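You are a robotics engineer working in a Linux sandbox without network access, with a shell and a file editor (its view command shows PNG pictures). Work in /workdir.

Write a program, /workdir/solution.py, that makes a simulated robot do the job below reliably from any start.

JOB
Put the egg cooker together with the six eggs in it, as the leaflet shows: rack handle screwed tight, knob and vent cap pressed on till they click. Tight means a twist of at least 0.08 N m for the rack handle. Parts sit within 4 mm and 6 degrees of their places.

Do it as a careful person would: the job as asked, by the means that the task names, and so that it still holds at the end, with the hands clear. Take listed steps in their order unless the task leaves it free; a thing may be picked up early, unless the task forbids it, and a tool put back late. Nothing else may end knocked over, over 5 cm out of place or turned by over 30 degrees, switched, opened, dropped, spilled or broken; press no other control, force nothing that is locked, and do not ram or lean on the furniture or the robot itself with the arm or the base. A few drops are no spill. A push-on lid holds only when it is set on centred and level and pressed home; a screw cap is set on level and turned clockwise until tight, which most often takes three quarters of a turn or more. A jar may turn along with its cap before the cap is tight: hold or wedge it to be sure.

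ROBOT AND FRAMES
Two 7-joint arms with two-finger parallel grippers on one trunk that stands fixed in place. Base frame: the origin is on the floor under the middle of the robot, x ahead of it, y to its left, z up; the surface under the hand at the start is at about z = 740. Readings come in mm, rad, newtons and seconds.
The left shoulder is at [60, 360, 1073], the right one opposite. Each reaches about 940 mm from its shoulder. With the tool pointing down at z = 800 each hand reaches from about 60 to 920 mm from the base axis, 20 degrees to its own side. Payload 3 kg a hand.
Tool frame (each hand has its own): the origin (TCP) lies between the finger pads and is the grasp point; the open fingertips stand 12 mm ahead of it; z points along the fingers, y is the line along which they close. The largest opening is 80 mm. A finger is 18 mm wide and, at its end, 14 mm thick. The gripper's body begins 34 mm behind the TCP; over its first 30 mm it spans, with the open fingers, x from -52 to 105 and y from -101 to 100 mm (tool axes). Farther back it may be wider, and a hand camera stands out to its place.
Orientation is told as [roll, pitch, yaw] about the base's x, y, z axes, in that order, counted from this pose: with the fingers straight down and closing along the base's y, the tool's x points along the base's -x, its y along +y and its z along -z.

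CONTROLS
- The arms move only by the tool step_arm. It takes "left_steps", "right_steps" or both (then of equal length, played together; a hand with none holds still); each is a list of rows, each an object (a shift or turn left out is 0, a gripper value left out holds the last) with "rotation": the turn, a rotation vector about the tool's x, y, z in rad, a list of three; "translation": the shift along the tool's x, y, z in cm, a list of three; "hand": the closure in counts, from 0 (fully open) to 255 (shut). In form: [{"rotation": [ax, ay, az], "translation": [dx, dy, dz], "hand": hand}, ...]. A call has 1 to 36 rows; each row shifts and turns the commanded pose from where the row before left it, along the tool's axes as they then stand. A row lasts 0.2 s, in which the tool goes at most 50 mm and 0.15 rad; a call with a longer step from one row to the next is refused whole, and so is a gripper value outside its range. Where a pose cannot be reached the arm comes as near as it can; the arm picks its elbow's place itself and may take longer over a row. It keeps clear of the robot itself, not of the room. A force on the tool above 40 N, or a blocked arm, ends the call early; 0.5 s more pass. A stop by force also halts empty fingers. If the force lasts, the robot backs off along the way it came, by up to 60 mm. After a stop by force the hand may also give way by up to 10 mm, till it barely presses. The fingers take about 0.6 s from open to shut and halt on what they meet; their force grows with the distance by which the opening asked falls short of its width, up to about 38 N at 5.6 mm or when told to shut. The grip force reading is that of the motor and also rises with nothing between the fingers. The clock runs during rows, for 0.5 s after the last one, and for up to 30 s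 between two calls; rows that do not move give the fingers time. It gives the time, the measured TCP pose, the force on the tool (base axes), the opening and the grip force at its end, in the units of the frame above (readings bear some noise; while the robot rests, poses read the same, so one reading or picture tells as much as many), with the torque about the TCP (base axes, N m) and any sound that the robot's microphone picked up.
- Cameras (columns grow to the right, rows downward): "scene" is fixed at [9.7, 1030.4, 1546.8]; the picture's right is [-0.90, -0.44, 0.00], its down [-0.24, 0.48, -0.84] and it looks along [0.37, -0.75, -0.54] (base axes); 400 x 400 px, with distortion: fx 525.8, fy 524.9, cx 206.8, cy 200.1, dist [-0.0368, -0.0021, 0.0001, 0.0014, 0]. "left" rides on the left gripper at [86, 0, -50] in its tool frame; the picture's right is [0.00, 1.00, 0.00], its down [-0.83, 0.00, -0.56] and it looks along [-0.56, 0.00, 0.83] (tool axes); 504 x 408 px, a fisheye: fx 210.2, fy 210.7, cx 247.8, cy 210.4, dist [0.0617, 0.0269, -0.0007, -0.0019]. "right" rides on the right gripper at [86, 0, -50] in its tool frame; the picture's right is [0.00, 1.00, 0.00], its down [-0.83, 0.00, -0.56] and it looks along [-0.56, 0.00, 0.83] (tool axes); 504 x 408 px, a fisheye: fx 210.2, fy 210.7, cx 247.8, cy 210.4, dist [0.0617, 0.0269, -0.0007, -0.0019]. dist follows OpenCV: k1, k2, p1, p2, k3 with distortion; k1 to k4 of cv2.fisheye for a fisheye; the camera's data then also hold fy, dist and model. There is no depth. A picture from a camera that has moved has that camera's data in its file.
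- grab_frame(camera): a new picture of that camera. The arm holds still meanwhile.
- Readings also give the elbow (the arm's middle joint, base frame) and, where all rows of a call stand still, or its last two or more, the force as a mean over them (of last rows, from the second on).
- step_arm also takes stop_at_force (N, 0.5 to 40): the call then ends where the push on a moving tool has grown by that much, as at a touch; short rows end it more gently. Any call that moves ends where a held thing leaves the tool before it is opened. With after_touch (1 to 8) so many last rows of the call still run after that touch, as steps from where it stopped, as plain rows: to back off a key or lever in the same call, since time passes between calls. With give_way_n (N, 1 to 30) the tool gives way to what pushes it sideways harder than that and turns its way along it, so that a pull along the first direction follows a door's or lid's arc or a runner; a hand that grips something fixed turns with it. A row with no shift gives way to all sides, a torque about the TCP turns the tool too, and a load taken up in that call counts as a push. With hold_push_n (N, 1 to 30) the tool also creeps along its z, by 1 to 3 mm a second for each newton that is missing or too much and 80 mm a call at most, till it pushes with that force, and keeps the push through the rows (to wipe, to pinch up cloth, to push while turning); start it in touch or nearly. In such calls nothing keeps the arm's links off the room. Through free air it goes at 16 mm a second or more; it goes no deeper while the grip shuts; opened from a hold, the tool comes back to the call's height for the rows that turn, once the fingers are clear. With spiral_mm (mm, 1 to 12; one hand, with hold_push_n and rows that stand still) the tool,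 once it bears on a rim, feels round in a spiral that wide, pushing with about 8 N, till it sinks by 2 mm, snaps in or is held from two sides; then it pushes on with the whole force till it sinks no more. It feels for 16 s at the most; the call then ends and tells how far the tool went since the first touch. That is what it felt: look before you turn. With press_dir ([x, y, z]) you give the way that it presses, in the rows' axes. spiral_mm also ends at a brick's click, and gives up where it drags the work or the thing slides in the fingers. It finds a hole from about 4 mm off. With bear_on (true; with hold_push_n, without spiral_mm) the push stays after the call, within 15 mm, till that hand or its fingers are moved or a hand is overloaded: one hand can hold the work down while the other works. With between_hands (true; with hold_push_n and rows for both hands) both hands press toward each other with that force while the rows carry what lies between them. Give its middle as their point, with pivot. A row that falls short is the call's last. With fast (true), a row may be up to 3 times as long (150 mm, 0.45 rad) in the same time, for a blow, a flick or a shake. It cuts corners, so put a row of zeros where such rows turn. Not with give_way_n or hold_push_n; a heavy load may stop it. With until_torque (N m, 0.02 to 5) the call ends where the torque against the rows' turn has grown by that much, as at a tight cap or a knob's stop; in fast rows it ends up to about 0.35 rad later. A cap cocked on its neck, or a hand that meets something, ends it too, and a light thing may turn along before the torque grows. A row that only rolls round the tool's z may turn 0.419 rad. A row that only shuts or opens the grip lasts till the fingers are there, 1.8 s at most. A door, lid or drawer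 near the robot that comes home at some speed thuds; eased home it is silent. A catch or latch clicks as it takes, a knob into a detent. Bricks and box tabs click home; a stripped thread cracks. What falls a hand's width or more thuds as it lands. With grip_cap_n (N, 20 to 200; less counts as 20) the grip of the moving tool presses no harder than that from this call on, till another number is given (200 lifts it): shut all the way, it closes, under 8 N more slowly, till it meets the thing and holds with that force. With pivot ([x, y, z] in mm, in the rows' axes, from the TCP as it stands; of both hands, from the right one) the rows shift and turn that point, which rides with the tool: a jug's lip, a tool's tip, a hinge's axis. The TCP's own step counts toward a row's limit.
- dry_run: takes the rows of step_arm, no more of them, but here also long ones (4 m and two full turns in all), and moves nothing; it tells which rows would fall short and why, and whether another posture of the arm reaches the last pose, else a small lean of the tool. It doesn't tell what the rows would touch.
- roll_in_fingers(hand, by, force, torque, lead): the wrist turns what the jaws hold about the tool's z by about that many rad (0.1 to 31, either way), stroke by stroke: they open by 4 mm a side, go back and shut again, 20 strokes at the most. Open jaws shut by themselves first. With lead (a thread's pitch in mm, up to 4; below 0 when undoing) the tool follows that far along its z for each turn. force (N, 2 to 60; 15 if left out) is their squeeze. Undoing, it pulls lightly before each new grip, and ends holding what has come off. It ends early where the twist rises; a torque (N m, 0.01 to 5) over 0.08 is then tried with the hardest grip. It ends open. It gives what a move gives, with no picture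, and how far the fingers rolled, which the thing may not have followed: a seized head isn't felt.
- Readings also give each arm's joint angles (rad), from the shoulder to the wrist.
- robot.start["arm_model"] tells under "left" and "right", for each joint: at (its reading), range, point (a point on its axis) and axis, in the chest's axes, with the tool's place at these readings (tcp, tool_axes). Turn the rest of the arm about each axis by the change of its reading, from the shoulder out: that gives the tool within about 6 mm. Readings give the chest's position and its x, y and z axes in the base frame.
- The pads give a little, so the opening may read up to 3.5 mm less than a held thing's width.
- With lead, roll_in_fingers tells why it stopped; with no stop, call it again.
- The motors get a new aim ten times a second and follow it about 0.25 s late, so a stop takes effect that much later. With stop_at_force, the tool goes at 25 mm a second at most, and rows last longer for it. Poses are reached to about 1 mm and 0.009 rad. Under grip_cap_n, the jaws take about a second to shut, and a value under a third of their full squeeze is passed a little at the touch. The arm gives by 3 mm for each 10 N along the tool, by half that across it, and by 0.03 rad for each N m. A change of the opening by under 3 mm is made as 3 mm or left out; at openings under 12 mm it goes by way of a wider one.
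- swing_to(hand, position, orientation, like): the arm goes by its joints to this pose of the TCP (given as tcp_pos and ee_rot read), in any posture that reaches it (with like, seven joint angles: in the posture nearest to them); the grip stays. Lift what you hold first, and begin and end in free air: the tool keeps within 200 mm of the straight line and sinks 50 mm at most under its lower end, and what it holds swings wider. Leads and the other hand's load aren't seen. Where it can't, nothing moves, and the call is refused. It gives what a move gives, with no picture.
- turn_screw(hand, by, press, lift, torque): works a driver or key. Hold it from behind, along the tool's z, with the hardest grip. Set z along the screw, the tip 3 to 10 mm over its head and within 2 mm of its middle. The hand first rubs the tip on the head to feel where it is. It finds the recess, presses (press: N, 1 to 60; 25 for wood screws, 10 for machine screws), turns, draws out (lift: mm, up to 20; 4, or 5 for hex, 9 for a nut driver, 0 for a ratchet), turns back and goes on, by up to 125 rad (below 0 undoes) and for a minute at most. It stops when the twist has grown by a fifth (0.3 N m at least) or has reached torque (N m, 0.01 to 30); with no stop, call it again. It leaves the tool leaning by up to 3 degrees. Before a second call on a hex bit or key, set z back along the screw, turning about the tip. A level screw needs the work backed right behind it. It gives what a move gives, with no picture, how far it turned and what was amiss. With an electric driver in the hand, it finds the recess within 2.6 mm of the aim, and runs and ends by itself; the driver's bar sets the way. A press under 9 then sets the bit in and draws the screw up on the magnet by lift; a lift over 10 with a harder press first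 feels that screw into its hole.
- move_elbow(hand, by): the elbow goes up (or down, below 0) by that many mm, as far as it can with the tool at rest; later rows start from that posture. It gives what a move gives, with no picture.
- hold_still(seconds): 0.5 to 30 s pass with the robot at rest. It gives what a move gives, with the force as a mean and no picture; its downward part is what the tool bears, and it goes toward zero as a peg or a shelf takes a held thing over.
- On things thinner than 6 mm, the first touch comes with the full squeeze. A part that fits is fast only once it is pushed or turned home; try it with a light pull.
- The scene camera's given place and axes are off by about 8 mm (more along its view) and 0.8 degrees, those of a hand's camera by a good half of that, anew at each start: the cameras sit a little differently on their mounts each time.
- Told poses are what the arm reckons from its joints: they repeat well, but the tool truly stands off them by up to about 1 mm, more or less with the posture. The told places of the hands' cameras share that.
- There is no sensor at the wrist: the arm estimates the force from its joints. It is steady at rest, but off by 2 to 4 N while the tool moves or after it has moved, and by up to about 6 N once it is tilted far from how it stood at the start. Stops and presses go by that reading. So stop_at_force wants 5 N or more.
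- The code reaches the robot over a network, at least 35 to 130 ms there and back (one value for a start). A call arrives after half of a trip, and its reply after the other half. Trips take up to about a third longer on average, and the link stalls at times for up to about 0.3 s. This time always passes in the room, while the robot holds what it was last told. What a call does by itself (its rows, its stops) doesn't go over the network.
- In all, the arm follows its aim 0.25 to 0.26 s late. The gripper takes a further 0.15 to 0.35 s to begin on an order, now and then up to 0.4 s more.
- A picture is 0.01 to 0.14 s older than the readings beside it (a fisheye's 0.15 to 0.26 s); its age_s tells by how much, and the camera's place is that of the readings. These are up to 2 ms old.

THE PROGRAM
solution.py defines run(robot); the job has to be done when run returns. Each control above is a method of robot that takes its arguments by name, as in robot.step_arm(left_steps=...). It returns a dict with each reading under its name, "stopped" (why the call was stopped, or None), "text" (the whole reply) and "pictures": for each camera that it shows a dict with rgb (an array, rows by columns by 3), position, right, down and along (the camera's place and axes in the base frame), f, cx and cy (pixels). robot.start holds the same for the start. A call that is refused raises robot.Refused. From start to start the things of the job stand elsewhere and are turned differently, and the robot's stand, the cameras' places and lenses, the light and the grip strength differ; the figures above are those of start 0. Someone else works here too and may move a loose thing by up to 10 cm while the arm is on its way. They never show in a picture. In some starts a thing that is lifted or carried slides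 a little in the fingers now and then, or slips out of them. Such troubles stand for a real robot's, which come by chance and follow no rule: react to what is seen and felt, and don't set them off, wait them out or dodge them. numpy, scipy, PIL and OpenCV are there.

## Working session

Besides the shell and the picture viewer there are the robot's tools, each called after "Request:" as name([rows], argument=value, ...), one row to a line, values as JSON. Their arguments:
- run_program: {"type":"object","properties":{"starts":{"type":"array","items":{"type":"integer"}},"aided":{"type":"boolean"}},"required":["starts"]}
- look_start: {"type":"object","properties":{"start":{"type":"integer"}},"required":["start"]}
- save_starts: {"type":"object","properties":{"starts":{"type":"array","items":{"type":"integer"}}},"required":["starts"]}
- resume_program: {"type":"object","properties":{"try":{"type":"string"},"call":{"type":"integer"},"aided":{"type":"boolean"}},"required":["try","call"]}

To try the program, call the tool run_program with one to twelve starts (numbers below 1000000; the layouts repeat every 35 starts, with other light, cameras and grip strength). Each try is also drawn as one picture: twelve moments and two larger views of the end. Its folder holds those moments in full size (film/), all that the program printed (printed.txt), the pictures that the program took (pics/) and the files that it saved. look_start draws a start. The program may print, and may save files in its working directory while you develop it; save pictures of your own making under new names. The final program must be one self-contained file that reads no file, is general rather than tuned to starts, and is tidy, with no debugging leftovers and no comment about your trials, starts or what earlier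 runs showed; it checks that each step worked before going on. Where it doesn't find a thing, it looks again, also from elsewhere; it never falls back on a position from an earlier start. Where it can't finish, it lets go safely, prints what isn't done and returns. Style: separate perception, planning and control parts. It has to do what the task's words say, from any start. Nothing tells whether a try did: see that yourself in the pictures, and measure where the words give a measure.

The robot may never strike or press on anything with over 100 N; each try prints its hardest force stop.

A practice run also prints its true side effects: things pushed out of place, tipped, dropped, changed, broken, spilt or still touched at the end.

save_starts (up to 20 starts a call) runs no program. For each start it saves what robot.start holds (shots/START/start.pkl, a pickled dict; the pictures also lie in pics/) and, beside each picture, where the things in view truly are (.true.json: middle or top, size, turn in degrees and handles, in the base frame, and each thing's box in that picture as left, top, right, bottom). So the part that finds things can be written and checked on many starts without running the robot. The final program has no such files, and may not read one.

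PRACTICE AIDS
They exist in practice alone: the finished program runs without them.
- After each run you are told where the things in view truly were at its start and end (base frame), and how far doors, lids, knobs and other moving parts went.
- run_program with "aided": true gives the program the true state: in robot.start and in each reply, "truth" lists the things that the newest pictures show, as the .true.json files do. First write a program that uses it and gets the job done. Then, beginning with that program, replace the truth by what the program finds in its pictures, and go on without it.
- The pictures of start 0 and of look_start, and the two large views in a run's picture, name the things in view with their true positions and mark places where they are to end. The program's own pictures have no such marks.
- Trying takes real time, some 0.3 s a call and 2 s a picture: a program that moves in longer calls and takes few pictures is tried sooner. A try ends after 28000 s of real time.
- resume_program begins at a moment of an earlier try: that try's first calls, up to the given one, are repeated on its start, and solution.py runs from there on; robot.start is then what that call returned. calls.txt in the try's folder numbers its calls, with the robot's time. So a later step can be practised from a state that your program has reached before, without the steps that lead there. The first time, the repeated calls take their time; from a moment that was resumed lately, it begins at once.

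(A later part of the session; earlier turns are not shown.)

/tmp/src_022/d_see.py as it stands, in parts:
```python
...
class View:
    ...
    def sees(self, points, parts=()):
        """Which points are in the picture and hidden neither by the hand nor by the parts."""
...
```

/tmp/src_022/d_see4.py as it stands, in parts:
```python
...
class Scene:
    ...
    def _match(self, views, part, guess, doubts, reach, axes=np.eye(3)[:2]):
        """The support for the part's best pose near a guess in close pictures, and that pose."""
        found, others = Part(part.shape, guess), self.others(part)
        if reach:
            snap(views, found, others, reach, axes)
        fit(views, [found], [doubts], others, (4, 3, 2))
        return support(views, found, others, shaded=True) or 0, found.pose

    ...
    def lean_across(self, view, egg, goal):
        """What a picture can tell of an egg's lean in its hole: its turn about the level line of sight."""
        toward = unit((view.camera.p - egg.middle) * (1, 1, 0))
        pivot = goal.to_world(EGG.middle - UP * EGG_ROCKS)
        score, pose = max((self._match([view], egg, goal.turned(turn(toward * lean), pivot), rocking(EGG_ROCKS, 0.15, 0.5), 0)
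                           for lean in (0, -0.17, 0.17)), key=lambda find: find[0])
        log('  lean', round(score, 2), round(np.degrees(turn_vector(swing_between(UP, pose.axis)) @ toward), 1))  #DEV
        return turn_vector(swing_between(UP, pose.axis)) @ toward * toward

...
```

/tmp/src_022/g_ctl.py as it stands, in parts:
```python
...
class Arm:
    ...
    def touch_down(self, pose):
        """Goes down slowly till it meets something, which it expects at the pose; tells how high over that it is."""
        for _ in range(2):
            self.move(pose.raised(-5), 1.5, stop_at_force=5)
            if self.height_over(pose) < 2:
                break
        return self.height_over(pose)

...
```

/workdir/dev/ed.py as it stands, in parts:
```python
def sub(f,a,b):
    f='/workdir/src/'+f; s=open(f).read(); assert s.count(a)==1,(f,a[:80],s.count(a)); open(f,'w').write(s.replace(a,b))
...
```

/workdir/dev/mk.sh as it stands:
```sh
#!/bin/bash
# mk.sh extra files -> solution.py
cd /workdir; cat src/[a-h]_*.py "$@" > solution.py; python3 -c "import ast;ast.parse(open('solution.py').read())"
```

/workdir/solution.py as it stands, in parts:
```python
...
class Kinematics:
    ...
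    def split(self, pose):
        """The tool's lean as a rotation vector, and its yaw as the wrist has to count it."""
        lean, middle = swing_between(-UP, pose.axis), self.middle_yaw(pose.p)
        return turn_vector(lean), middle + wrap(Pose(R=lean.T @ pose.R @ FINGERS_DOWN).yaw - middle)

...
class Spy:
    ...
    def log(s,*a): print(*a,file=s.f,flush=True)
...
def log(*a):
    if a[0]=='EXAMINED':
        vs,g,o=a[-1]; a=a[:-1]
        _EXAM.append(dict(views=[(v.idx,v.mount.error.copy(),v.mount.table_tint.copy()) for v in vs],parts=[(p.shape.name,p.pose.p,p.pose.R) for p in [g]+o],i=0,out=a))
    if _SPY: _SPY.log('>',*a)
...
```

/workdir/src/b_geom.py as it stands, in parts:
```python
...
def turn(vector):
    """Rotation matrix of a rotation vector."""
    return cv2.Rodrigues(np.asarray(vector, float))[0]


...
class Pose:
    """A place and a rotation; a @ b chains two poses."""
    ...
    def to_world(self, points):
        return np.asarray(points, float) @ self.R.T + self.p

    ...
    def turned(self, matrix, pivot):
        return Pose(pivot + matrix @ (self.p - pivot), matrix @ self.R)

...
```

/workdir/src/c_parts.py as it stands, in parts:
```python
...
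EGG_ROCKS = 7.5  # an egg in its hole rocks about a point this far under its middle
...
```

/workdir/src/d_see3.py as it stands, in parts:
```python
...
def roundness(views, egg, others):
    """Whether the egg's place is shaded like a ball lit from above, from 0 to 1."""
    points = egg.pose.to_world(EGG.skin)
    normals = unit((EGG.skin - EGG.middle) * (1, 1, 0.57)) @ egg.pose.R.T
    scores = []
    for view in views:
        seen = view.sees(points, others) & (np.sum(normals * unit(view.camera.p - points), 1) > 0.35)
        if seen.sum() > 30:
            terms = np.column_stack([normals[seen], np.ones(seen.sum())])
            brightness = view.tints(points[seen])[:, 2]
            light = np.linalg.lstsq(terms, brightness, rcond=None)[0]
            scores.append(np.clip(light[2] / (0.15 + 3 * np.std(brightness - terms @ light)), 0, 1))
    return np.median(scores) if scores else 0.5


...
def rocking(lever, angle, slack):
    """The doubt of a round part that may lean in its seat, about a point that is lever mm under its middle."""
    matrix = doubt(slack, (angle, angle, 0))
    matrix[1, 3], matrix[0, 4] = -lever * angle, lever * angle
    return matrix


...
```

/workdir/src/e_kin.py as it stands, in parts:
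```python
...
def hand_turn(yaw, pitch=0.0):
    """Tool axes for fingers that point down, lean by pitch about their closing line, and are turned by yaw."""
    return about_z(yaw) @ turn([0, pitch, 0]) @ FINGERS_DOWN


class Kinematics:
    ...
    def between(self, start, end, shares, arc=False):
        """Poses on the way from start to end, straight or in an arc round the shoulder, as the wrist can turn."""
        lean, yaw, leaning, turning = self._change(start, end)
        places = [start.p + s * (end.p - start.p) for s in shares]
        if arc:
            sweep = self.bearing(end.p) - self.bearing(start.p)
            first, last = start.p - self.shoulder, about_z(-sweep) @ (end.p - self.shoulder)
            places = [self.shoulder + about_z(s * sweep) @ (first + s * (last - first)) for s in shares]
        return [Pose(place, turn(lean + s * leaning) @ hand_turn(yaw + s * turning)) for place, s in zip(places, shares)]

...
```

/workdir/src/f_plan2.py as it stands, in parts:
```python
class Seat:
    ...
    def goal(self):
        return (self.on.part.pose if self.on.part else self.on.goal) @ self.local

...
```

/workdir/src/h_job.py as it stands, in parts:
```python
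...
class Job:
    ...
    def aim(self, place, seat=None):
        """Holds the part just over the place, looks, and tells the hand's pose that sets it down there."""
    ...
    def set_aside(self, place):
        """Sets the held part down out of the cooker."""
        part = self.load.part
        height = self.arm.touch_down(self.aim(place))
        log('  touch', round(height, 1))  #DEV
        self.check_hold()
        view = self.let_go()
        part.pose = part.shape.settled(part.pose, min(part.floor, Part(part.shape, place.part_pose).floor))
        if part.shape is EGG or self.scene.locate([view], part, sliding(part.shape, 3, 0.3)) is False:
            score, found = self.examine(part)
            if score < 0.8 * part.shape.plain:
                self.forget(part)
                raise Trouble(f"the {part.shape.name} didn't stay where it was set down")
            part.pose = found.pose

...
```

```bash
cd /workdir; cat > dev/final.py <<'EOF'
import glob,ast,re,sys,collections
src=''.join(open(f).read() for f in sorted(glob.glob('/workdir/src/[a-h]_*.py')))
lines=[l for l in src.split('\n') if '#DEV' not in l]; out='\n'.join(lines)
open(sys.argv[1] if len(sys.argv)>1 else '/workdir/solution.py','w').write(out)
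tree=ast.parse(out)
for i,l in enumerate(lines,1):
    if len(l)>120: print('long',i,len(l),l.strip()[:70])
    if l!=l.rstrip(): print('trailing',i)
    if 'log(' in l and 'np.log(' not in l and 'math.log(' not in l: print('log',i,l)
for f in ast.walk(tree):
    if isinstance(f,ast.FunctionDef):
        st={n.id for n in ast.walk(f) if isinstance(n,ast.Name) and isinstance(n.ctx,ast.Store)}|{a.arg for a in f.args.args}
        ld={n.id for n in ast.walk(f) if isinstance(n,ast.Name) and isinstance(n.ctx,ast.Load)}
        u=st-ld-{'_','self','cls'}
        if u: print('unused',f.name,f.lineno,u)
words=collections.Counter(re.findall(r'\w+',out))
defs=[n.name for n in ast.walk(tree) if isinstance(n,(ast.FunctionDef,ast.ClassDef))]+[t.id for n in tree.body if isinstance(n,ast.Assign) for x in n.targets for t in ast.walk(x) if isinstance(t,ast.Name)]
defs+=[n.attr for n in ast.walk(tree) if isinstance(n,ast.Attribute) and isinstance(n.ctx,ast.Store)]+[a.asname or a.name for n in tree.body if isinstance(n,(ast.Import,ast.ImportFrom)) for a in n.names]
print('once',sorted({d for d in defs if words[d]<2 and not d.startswith('__')}))
stores={n.attr for n in ast.walk(tree) if isinstance(n,ast.Attribute) and isinstance(n.ctx,ast.Store)}-{n.attr for n in ast.walk(tree) if isinstance(n,ast.Attribute) and isinstance(n.ctx,ast.Load)}
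print('never read',stores); print(len(lines),'lines',len(out),'bytes')
EOF
python3 dev/final.py /tmp/clean.py; cat src/d_see.py src/d_see2.py
```

```text
long 1095 126 score, pose = max((self._match([view], egg, goal.turned(turn(toward * 
long 1189 121 return [Pose(place, turn(lean + s * leaning) @ hand_turn(yaw + s * tur
unused shows_to 158 {'eye'}
unused lean_across 1091 {'score'}
unused set_aside 2297 {'height'}
once ['run']
never read set()
2496 lines 127363 bytes

# =============================================================================
# Perception
# =============================================================================

class Mount:
    """How a hand's camera truly sits, as a correction in the hand's axes."""

    def __init__(self):
        self.error = np.zeros(6)
        self.table_tint = np.zeros(3, np.float32)  # the table top's colour, as this camera renders it


class View:
    """One picture of a hand's fisheye camera, with the hand's pose and opening."""

    def __init__(self, picture, hand, opening, mount):
        self.hand, self.opening, self.mount = hand, opening, mount
        self.image = cv2.GaussianBlur(picture["rgb"].astype(np.float32), (0, 0), 0.7)
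        u, _, vt = np.linalg.svd(np.array([picture["right"], picture["down"], picture["along"]], float).T)
        self.told = Pose(picture["position"], u @ vt)
        self.focal = np.array([picture["f"], picture.get("fy", picture["f"])])
        self.centre = np.array([picture["cx"], picture["cy"]])
        self.lens = np.array(picture["dist"], float)
        self.error = np.zeros(6)  # what this posture adds to the mount's error
        self.doubt = doubt(0.7, 0.0015)  # and how much that may be
        self.clear = self._clear_pixels()

    def of_hand(self):
        """The same picture in the tool's axes, for looking at the hand itself."""
        view = copy.copy(self)
        view.hand, view.told = Pose(), self.hand.inverse() @ self.told
        view.error, view.doubt, view.clear = np.zeros(6), doubt(0, 0), np.ones_like(self.clear)
        return view

    @property
    def camera(self):
        shift, tilt = self.mount.error.reshape(2, 3) @ self.hand.R.T + self.error.reshape(2, 3)
        return Pose(self.told.p + shift, turn(tilt) @ self.told.R)

    def faces(self, part):
        """Whether some of the part may be in the field of view, and near enough to be measured."""
        offset = self.told.to_local(part.middle)
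        return np.linalg.norm(offset) < 480 + part.shape.reach and offset[2] > -0.3 * part.shape.reach

    def project(self, points):
        q = self.camera.to_local(points)
        r = np.hypot(q[..., 0], q[..., 1]) + 1e-9
        angle = np.minimum(np.arctan2(r, q[..., 2]), 1.5)
        a2, k = angle * angle, self.lens
        bent = angle * (1 + a2 * (k[0] + a2 * (k[1] + a2 * (k[2] + a2 * k[3]))))
        return q[..., :2] * (bent / r)[..., None] * self.focal + self.centre

    def _clear_pixels(self):
        """Pixels inside the lens's circle that the hand itself doesn't cover."""
        rows, columns = np.indices(self.image.shape[:2])
        clear = (np.hypot(columns - self.centre[0], rows - self.centre[1]) < 1.18 * self.focal[0]).astype(np.uint8)
        for solid in finger_solids(self.opening):
            pixels = self.project(self.hand.to_world(solid.surface(8.0)))
            cv2.fillConvexPoly(clear, cv2.convexHull(np.round(pixels).astype(np.int32)), 0)
        palm = self.project(self.hand.to_world([(PALM.half[0], y, PALM.z1) for y in range(-100, 101, 10)]))
        clear[rows > np.interp(columns, *palm.T) - 8] = 0
        return cv2.erode(clear, np.ones((7, 7), np.uint8), borderValue=0).astype(np.float32)

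    def sample(self, pixels, image=None):
        image = self.image if image is None else image
        flat = np.asarray(pixels, np.float32).reshape(-1, 2)
        padded = np.zeros((-(-max(len(flat), 1) // 1024) * 1024, 2), np.float32)
        padded[:len(flat)] = flat
        values = cv2.remap(image, padded.reshape(-1, 1024, 2), None, cv2.INTER_LINEAR)
        return values.reshape(len(padded), -1)[:len(flat)].reshape(np.shape(pixels)[:-1] + image.shape[2:])

    def tints(self, points):
        """Logarithms of red over green, blue over green and brightness, against the table top's."""
        logs = np.log(self.sample(self.project(points)) + 12)
        return logs @ np.array([[1, 0, 1 / 3], [-1, -1, 1 / 3], [0, 1, 1 / 3]], np.float32) - self.mount.table_tint

    def sees(self, points, parts=()):
        """Which points are in the picture and hidden neither by the hand nor by the parts."""
        seen = self.sample(self.project(points), self.clear) > 0.99
        eye = self.camera.p
        for part in parts:
            rays = unit(eye - points)
            along = np.einsum("ij,ij->i", part.middle - points, rays)
            miss = np.linalg.norm(points + np.maximum(along, 0)[:, None] * rays - part.middle, axis=1)
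            index = np.flatnonzero(seen & (miss < part.shape.reach))
            gone = np.maximum(2.0, along[index] - part.shape.reach)
            end = np.minimum(along[index] + part.shape.reach, np.linalg.norm(eye - points[index], axis=1))
            while len(index):
                gap = part.shape.distance(part.pose.to_local(points[index] + gone[:, None] * rays[index]))
                seen[index[gap < -0.6]] = False
                gone = gone + np.maximum(gap, 2.0)
                going = (gap >= -0.6) & (gone < end)
                index, gone, end = index[going], gone[going], end[going]
        return seen


class EdgeMatch:
    """A part's edges in one view, each paired with the picture's nearest fitting edge."""

    def __init__(self, view, part, others, span):
        self.view, self.part = view, part
        pose = part.pose
        local, tangents, normals, cues = part.shape.edges(pose.to_local(view.camera.p))
        self.index = np.flatnonzero(view.sees(pose.to_world(local), [part, *others])) if len(local) else []
        self.local, self.count = local[self.index], len(self.index)
        if not self.count:
            return
        points = pose.to_world(self.local)
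        pixels = view.project(points)
        slopes = np.stack([view.project(points + 0.1 * e) - pixels for e in np.eye(3)], -1) / 0.1
        along = np.einsum("nij,nj->ni", slopes, tangents[self.index] @ pose.R.T)
        outward = np.einsum("nij,nj->ni", slopes, normals[self.index] @ pose.R.T)
        self.across = unit(along)[:, ::-1] * (1, -1)
        self.across *= np.where(np.sum(self.across * outward, 1) < 0, -1, 1)[:, None]
        self.slope = np.einsum("ni,nij->nj", self.across, slopes)
        self.pixels, self.slopes, self.cues = pixels, slopes, cues[self.index]
        offset, self.strength = self._search(pixels, unit(along), self.cues, span)
        self.found = pixels + offset[:, None] * self.across
        # Points closer together than the picture can resolve count for less.
        self.share = np.clip(np.linalg.norm(along, axis=1) * 3.5 / 4, 0.15, 1)

    def _search(self, pixels, along, cues, span):
        offsets = np.arange(-math.ceil(2 * span) - 3, math.ceil(2 * span) + 4) / 2
        line = pixels[:, None] + offsets[:, None] * self.across[:, None]
        colours = sum(self.view.sample(line + k * along[:, None]) for k in (-1.0, 0.0, 1.0)) / 3
        inner, outer = colours[:, :-4], colours[:, 4:]
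        step = np.linalg.norm(inner - outer, axis=2)
        ratio = np.log((inner + 12) / (outer + 12))
        cued = np.where(cues.any(1)[:, None], np.einsum("nsc,nc->ns", ratio, cues), np.linalg.norm(ratio, axis=2))
        peak = (step[:, 1:-1] >= step[:, :-2]) & (step[:, 1:-1] >= step[:, 2:])
        strength = np.where(peak, np.clip(cued[:, 1:-1], 0, None), 0)
        best = np.argmax(np.sqrt(strength) * np.exp(-0.5 * (offsets[3:-3] / span) ** 2), axis=1)
        rows = np.arange(len(best))
        before, at, after = (step[rows, best + k] for k in range(3))
        fine = np.clip(0.25 * (before - after) / np.minimum(before - 2 * at + after, -1e-6), -0.25, 0.25)
        strength = strength[rows, best]
        strength[self.view.sample(line[rows, best + 3], self.view.clear) < 0.99] = 0
        return offsets[3:-3][best] + fine, strength

    def votes(self, shifts, width=1):
        """How much edge the picture shows within width pixels of the part's edges, for each of several shifts."""
        pixels = self.pixels + np.einsum("nij,sj->sni", self.slopes, shifts)
        inner, outer = (self.view.sample(pixels + k * self.across) for k in (-width, width))
        ratio = np.log((inner + 12) / (outer + 12))
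        cued = np.where(self.cues.any(1), np.sum(ratio * self.cues, 2), np.linalg.norm(ratio, axis=2)).clip(0)
        return cued / (cued + 0.1) * (self.view.sample(pixels, self.view.clear) > 0.99) @ self.share

    def misses(self):
        """How far each found edge lies from the part's edge, in pixels."""
        return np.sum((self.found - self.view.project(self.part.pose.to_world(self.local))) * self.across, 1)

    def weights(self, tolerance):
        trust = np.clip((self.strength - 0.03) / 0.12, 0, 1)
        return self.share * trust / (1 + (self.misses() / tolerance) ** 2) ** 2

    def motion_slopes(self, pivot):
        """Change of the edges' pixel places with a shift of the part and a turn about pivot."""
        return np.hstack([self.slope, np.cross(self.part.pose.to_world(self.local) - pivot, self.slope)])


def fit(views, parts, doubts, others=(), spans=(5, 3, 2), calibrate=False):
    """Shifts and turns the parts till their edges lie on the pictures' edges.

    A doubt is a 6 x 6 matrix whose columns are the shifts and turns that a part may plausibly be off by.
    With calibrate, the cameras' mounts are corrected as well.
    """
    mounts = list({id(view.mount): view.mount for view in views}.values()) if calibrate else []
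    size = 6 * (len(parts) + len(mounts) + calibrate * len(views))
    taken = np.zeros(size)
    for span in spans:
        matches = [(i, j, EdgeMatch(view, part, [o for o in (*parts, *others) if o is not part], span))
                   for i, view in enumerate(views) for j, part in enumerate(parts) if view.faces(part)]
        for tolerance in (span, span / 2):
            normal, pull = np.eye(size), -taken
            for i, j, match in matches:
                if match.count < 4:
                    continue
                blocks, slopes = [j], [match.motion_slopes(parts[j].middle) @ doubts[j]]
                if calibrate:
                    view = views[i]
                    moved = -match.motion_slopes(view.camera.p)
                    blocks += [len(parts) + mounts.index(view.mount), len(parts) + len(mounts) + i]
                    slopes += [moved @ doubt(*MOUNT_DOUBT, axes=view.hand.R), moved @ view.doubt]
                index = (6 * np.array(blocks)[:, None] + np.arange(6)).ravel()
                slopes, weights = np.hstack(slopes), match.weights(tolerance) / 0.7 ** 2
                normal[np.ix_(index, index)] += slopes.T @ (slopes * weights[:, None])
                pull[index] += slopes.T @ (weights * match.misses())
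            step = np.linalg.solve(normal, pull)
            taken += step
            steps = iter(step.reshape(-1, 6))
            for part, matrix in zip(parts, doubts):
                change = matrix @ next(steps)
                part.pose = part.pose.turned(turn(change[3:]), part.middle).shifted(change[:3])
            for mount in mounts:
                mount.error += doubt(*MOUNT_DOUBT) @ next(steps)
            for view, change in zip(views, steps):
                view.error += view.doubt @ change
    return normal


def doubt(shift, angle, axes=np.eye(3)):
    """How far a pose may be off along and about the given axes."""
    matrix = np.zeros((6, 6))
    matrix[:3, :3], matrix[3:, 3:] = axes * shift, axes * angle
    return matrix


MOUNT_DOUBT = 5.0, 0.007
```

```bash
cd /workdir; grep -n "= fit(\|(fit(\|\.index\b" src/*.py | cut -c1-110; cat > /tmp/e.py <<'EOF'
exec(open('/workdir/dev/ed.py').read())
sub('d_see4.py','''        score, pose = max((self._match([view], egg, goal.turned(turn(toward * lean), pivot), rocking(EGG_ROCKS, 0.15, 0.5), 0)
                           for lean in (0, -0.17, 0.17)), key=lambda find: find[0])
        log('  lean', round(score, 2), ''','''        starts = (goal.turned(turn(toward * lean), pivot) for lean in (0, -0.17, 0.17))
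        finds = (self._match([view], egg, start, rocking(EGG_ROCKS, 0.15, 0.5), 0) for start in starts)
        _, pose = max(finds, key=lambda find: find[0])
        log('  lean', round(_, 2), ''')
sub('e_kin.py','''        return [Pose(place, turn(lean + s * leaning) @ hand_turn(yaw + s * turning)) for place, s in zip(places, shares)]''',
'''        return [Pose(p, turn(lean + s * leaning) @ hand_turn(yaw + s * turning)) for p, s in zip(places, shares)]''')
sub('h_job.py','''        height = self.arm.touch_down(self.aim(place))
        log('  touch', round(height, 1))  #DEV
''','''        self.arm.touch_down(self.aim(place))
''')
sub('d_see2.py','''                view.error += view.doubt @ change
    return normal
''','''                view.error += view.doubt @ change
''')
sub('d_see2.py','''

MOUNT_DOUBT = 5.0, 0.007
''','')
sub('d_see2.py','''
def fit(views''','''
MOUNT_DOUBT = 5.0, 0.007  # how far a camera's told place and axes may be off


def fit(views''')
sub('d_see.py','''        self.index = np.flatnonzero(view.sees(pose.to_world(local), [part, *others])) if len(local) else []
        self.local, self.count = local[self.index], len(self.index)''','''        seen = np.flatnonzero(view.sees(pose.to_world(local), [part, *others])) if len(local) else []
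        self.local, self.count = local[seen], len(seen)''')
sub('d_see.py','tangents[self.index]','tangents[seen]')
sub('d_see.py','normals[self.index]','normals[seen]')
sub('d_see.py','cues[self.index]','cues[seen]')
sub('d_see.py','''        self.view, self.part = view, part
        pose = part.pose''','''        self.view, self.part = view, part
        pose = part.pose''')
EOF
python3 /tmp/e.py; python3 dev/final.py /tmp/clean.py; grep -n -B3 -A3 "MOUNT_DOUBT =\|^def learn_table" /tmp/clean.py; (OMP_NUM_THREADS=1 timeout 570 python3 dev/t3.py "range(0,24,2)" > /tmp/o1 2>&1 & OMP_NUM_THREADS=1 timeout 570 python3 dev/t3.py "range(1,24,2)" > /tmp/o2 2>&1; wait); cat /tmp/o1 /tmp/o2 | cut -c1-150
```

```text
src/d_see.py:105:        self.index = np.flatnonzero(view.sees(pose.to_world(local), [part, *others])) if len(
src/d_see.py:106:        self.local, self.count = local[self.index], len(self.index)
src/d_see.py:112:        along = np.einsum("nij,nj->ni", slopes, tangents[self.index] @ pose.R.T)
src/d_see.py:113:        outward = np.einsum("nij,nj->ni", slopes, normals[self.index] @ pose.R.T)
src/d_see.py:117:        self.pixels, self.slopes, self.cues = pixels, slopes, cues[self.index]
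src/d_see2.py:24:                    blocks += [len(parts) + mounts.index(view.mount), len(parts) + len(mounts
unused shows_to 158 {'eye'}
once ['run']
never read set()
2496 lines 127381 bytes
590-        return np.hstack([self.slope, np.cross(self.part.pose.to_world(self.local) - pivot, self.slope)])
591-
592-
593:MOUNT_DOUBT = 5.0, 0.007  # how far a camera's told place and axes may be off
594-
595-
596-def fit(views, parts, doubts, others=(), spans=(5, 3, 2), calibrate=False):
--
639-    return matrix
640-
641-
642:def learn_table_tint(views):
643-    """Takes the commonest yellowish colour of the work area as the table top's."""
644-    grid = np.mgrid[400:800:8, -450:350:8, TABLE:TABLE + 1].reshape(3, -1).T
645-    tints = np.concatenate([view.tints(grid[view.sees(grid)]) for view in views])
0 25s max 7s handleE r c9.0/18.0 l10/10 [ 380. -186.]->[355. 135. 752.];
2 25s max 9s 
4 25s max 9s handleE l c9.0/18.0 l1/1 [ 442. -207.]->[400. 165. 752.];
6 29s max 8s ng cup r c18.0/18.0 l30/30 [859.  -3.]->[490. 135. 756.];
8 38s max 12s ng cup l c4.5/18.0 l30/30 [854.  63.]->[610. 285. 756.];
10 27s max 10s 
12 24s max 8s 
14 25s max 10s ng cup r c12.0/18.0 l10/10 [718.  70.]->[385. 195. 756.];
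16 33s max 13s r tier l c18.0/18.0 l0/0 [586. 145.]->[565. 180. 799.]; handleE l c6.0/18.0 l10/10 [ 435. -249.]->[340.  90. 752.];
18 31s max 10s egg l c6.0/18.0 l0/0 [ 530. -173.]->[430. 240. 768.];
20 27s max 9s 
22 163s max 18s ng cup r c18.0/9.0 l10/10 [766. -60.]->[490.  75. 756.]; r tier l c18.0/18.0 l0/0 [738. 213.]->[685. 195. 799.]; beaker r c18.0/18.0 l
1 27s max 7s 
3 27s max 10s handleE l c9.0/18.0 l1/1 [ 503. -148.]->[430. 180. 752.];
5 27s max 11s 
7 33s max 14s ng cup r c12.0/4.5 l0/0 [716.  59.]->[ 565. -120.  756.];
9 34s max 7s ng cup r c9.0/18.0 l30/30 [849. -75.]->[ 490. -120.  756.]; ng cup l c12.0/18.0 l0/0 [761.  29.]->[ 490. -225.  756.];
11 31s max 11s 
13 28s max 9s handleE l c9.0/18.0 l1/1 [ 525. -254.]->[460.  90. 752.];
15 25s max 9s 
17 27s max 10s 
19 28s max 10s 
21 26s max 9s 
23 30s max 11s 
```

```bash
cd /workdir; grep "^22" /tmp/o1; cat > dev/inj_cfg.py <<'EOF'

SALT=5; SPARE=(); MOST=3; RATE={None:0.0,'egg':0.45}
EOF
dev/mk.sh dev/inj_cfg.py dev/inj.py dev/dbg.py
```

```text
22 163s max 18s ng cup r c18.0/9.0 l10/10 [766. -60.]->[490.  75. 756.]; r tier l c18.0/18.0 l0/0 [738. 213.]->[685. 195. 799.]; beaker r c18.0/18.0 l20/20 [843. -39.]->[ 475. -210.  773.]; r tier l c18.0/18.0 l0/0 [685. 195.]->[685. 195. 799.]; ng cup l c12.0/18.0 l0/0 [788.  42.]->[490. 270. 756.];
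```

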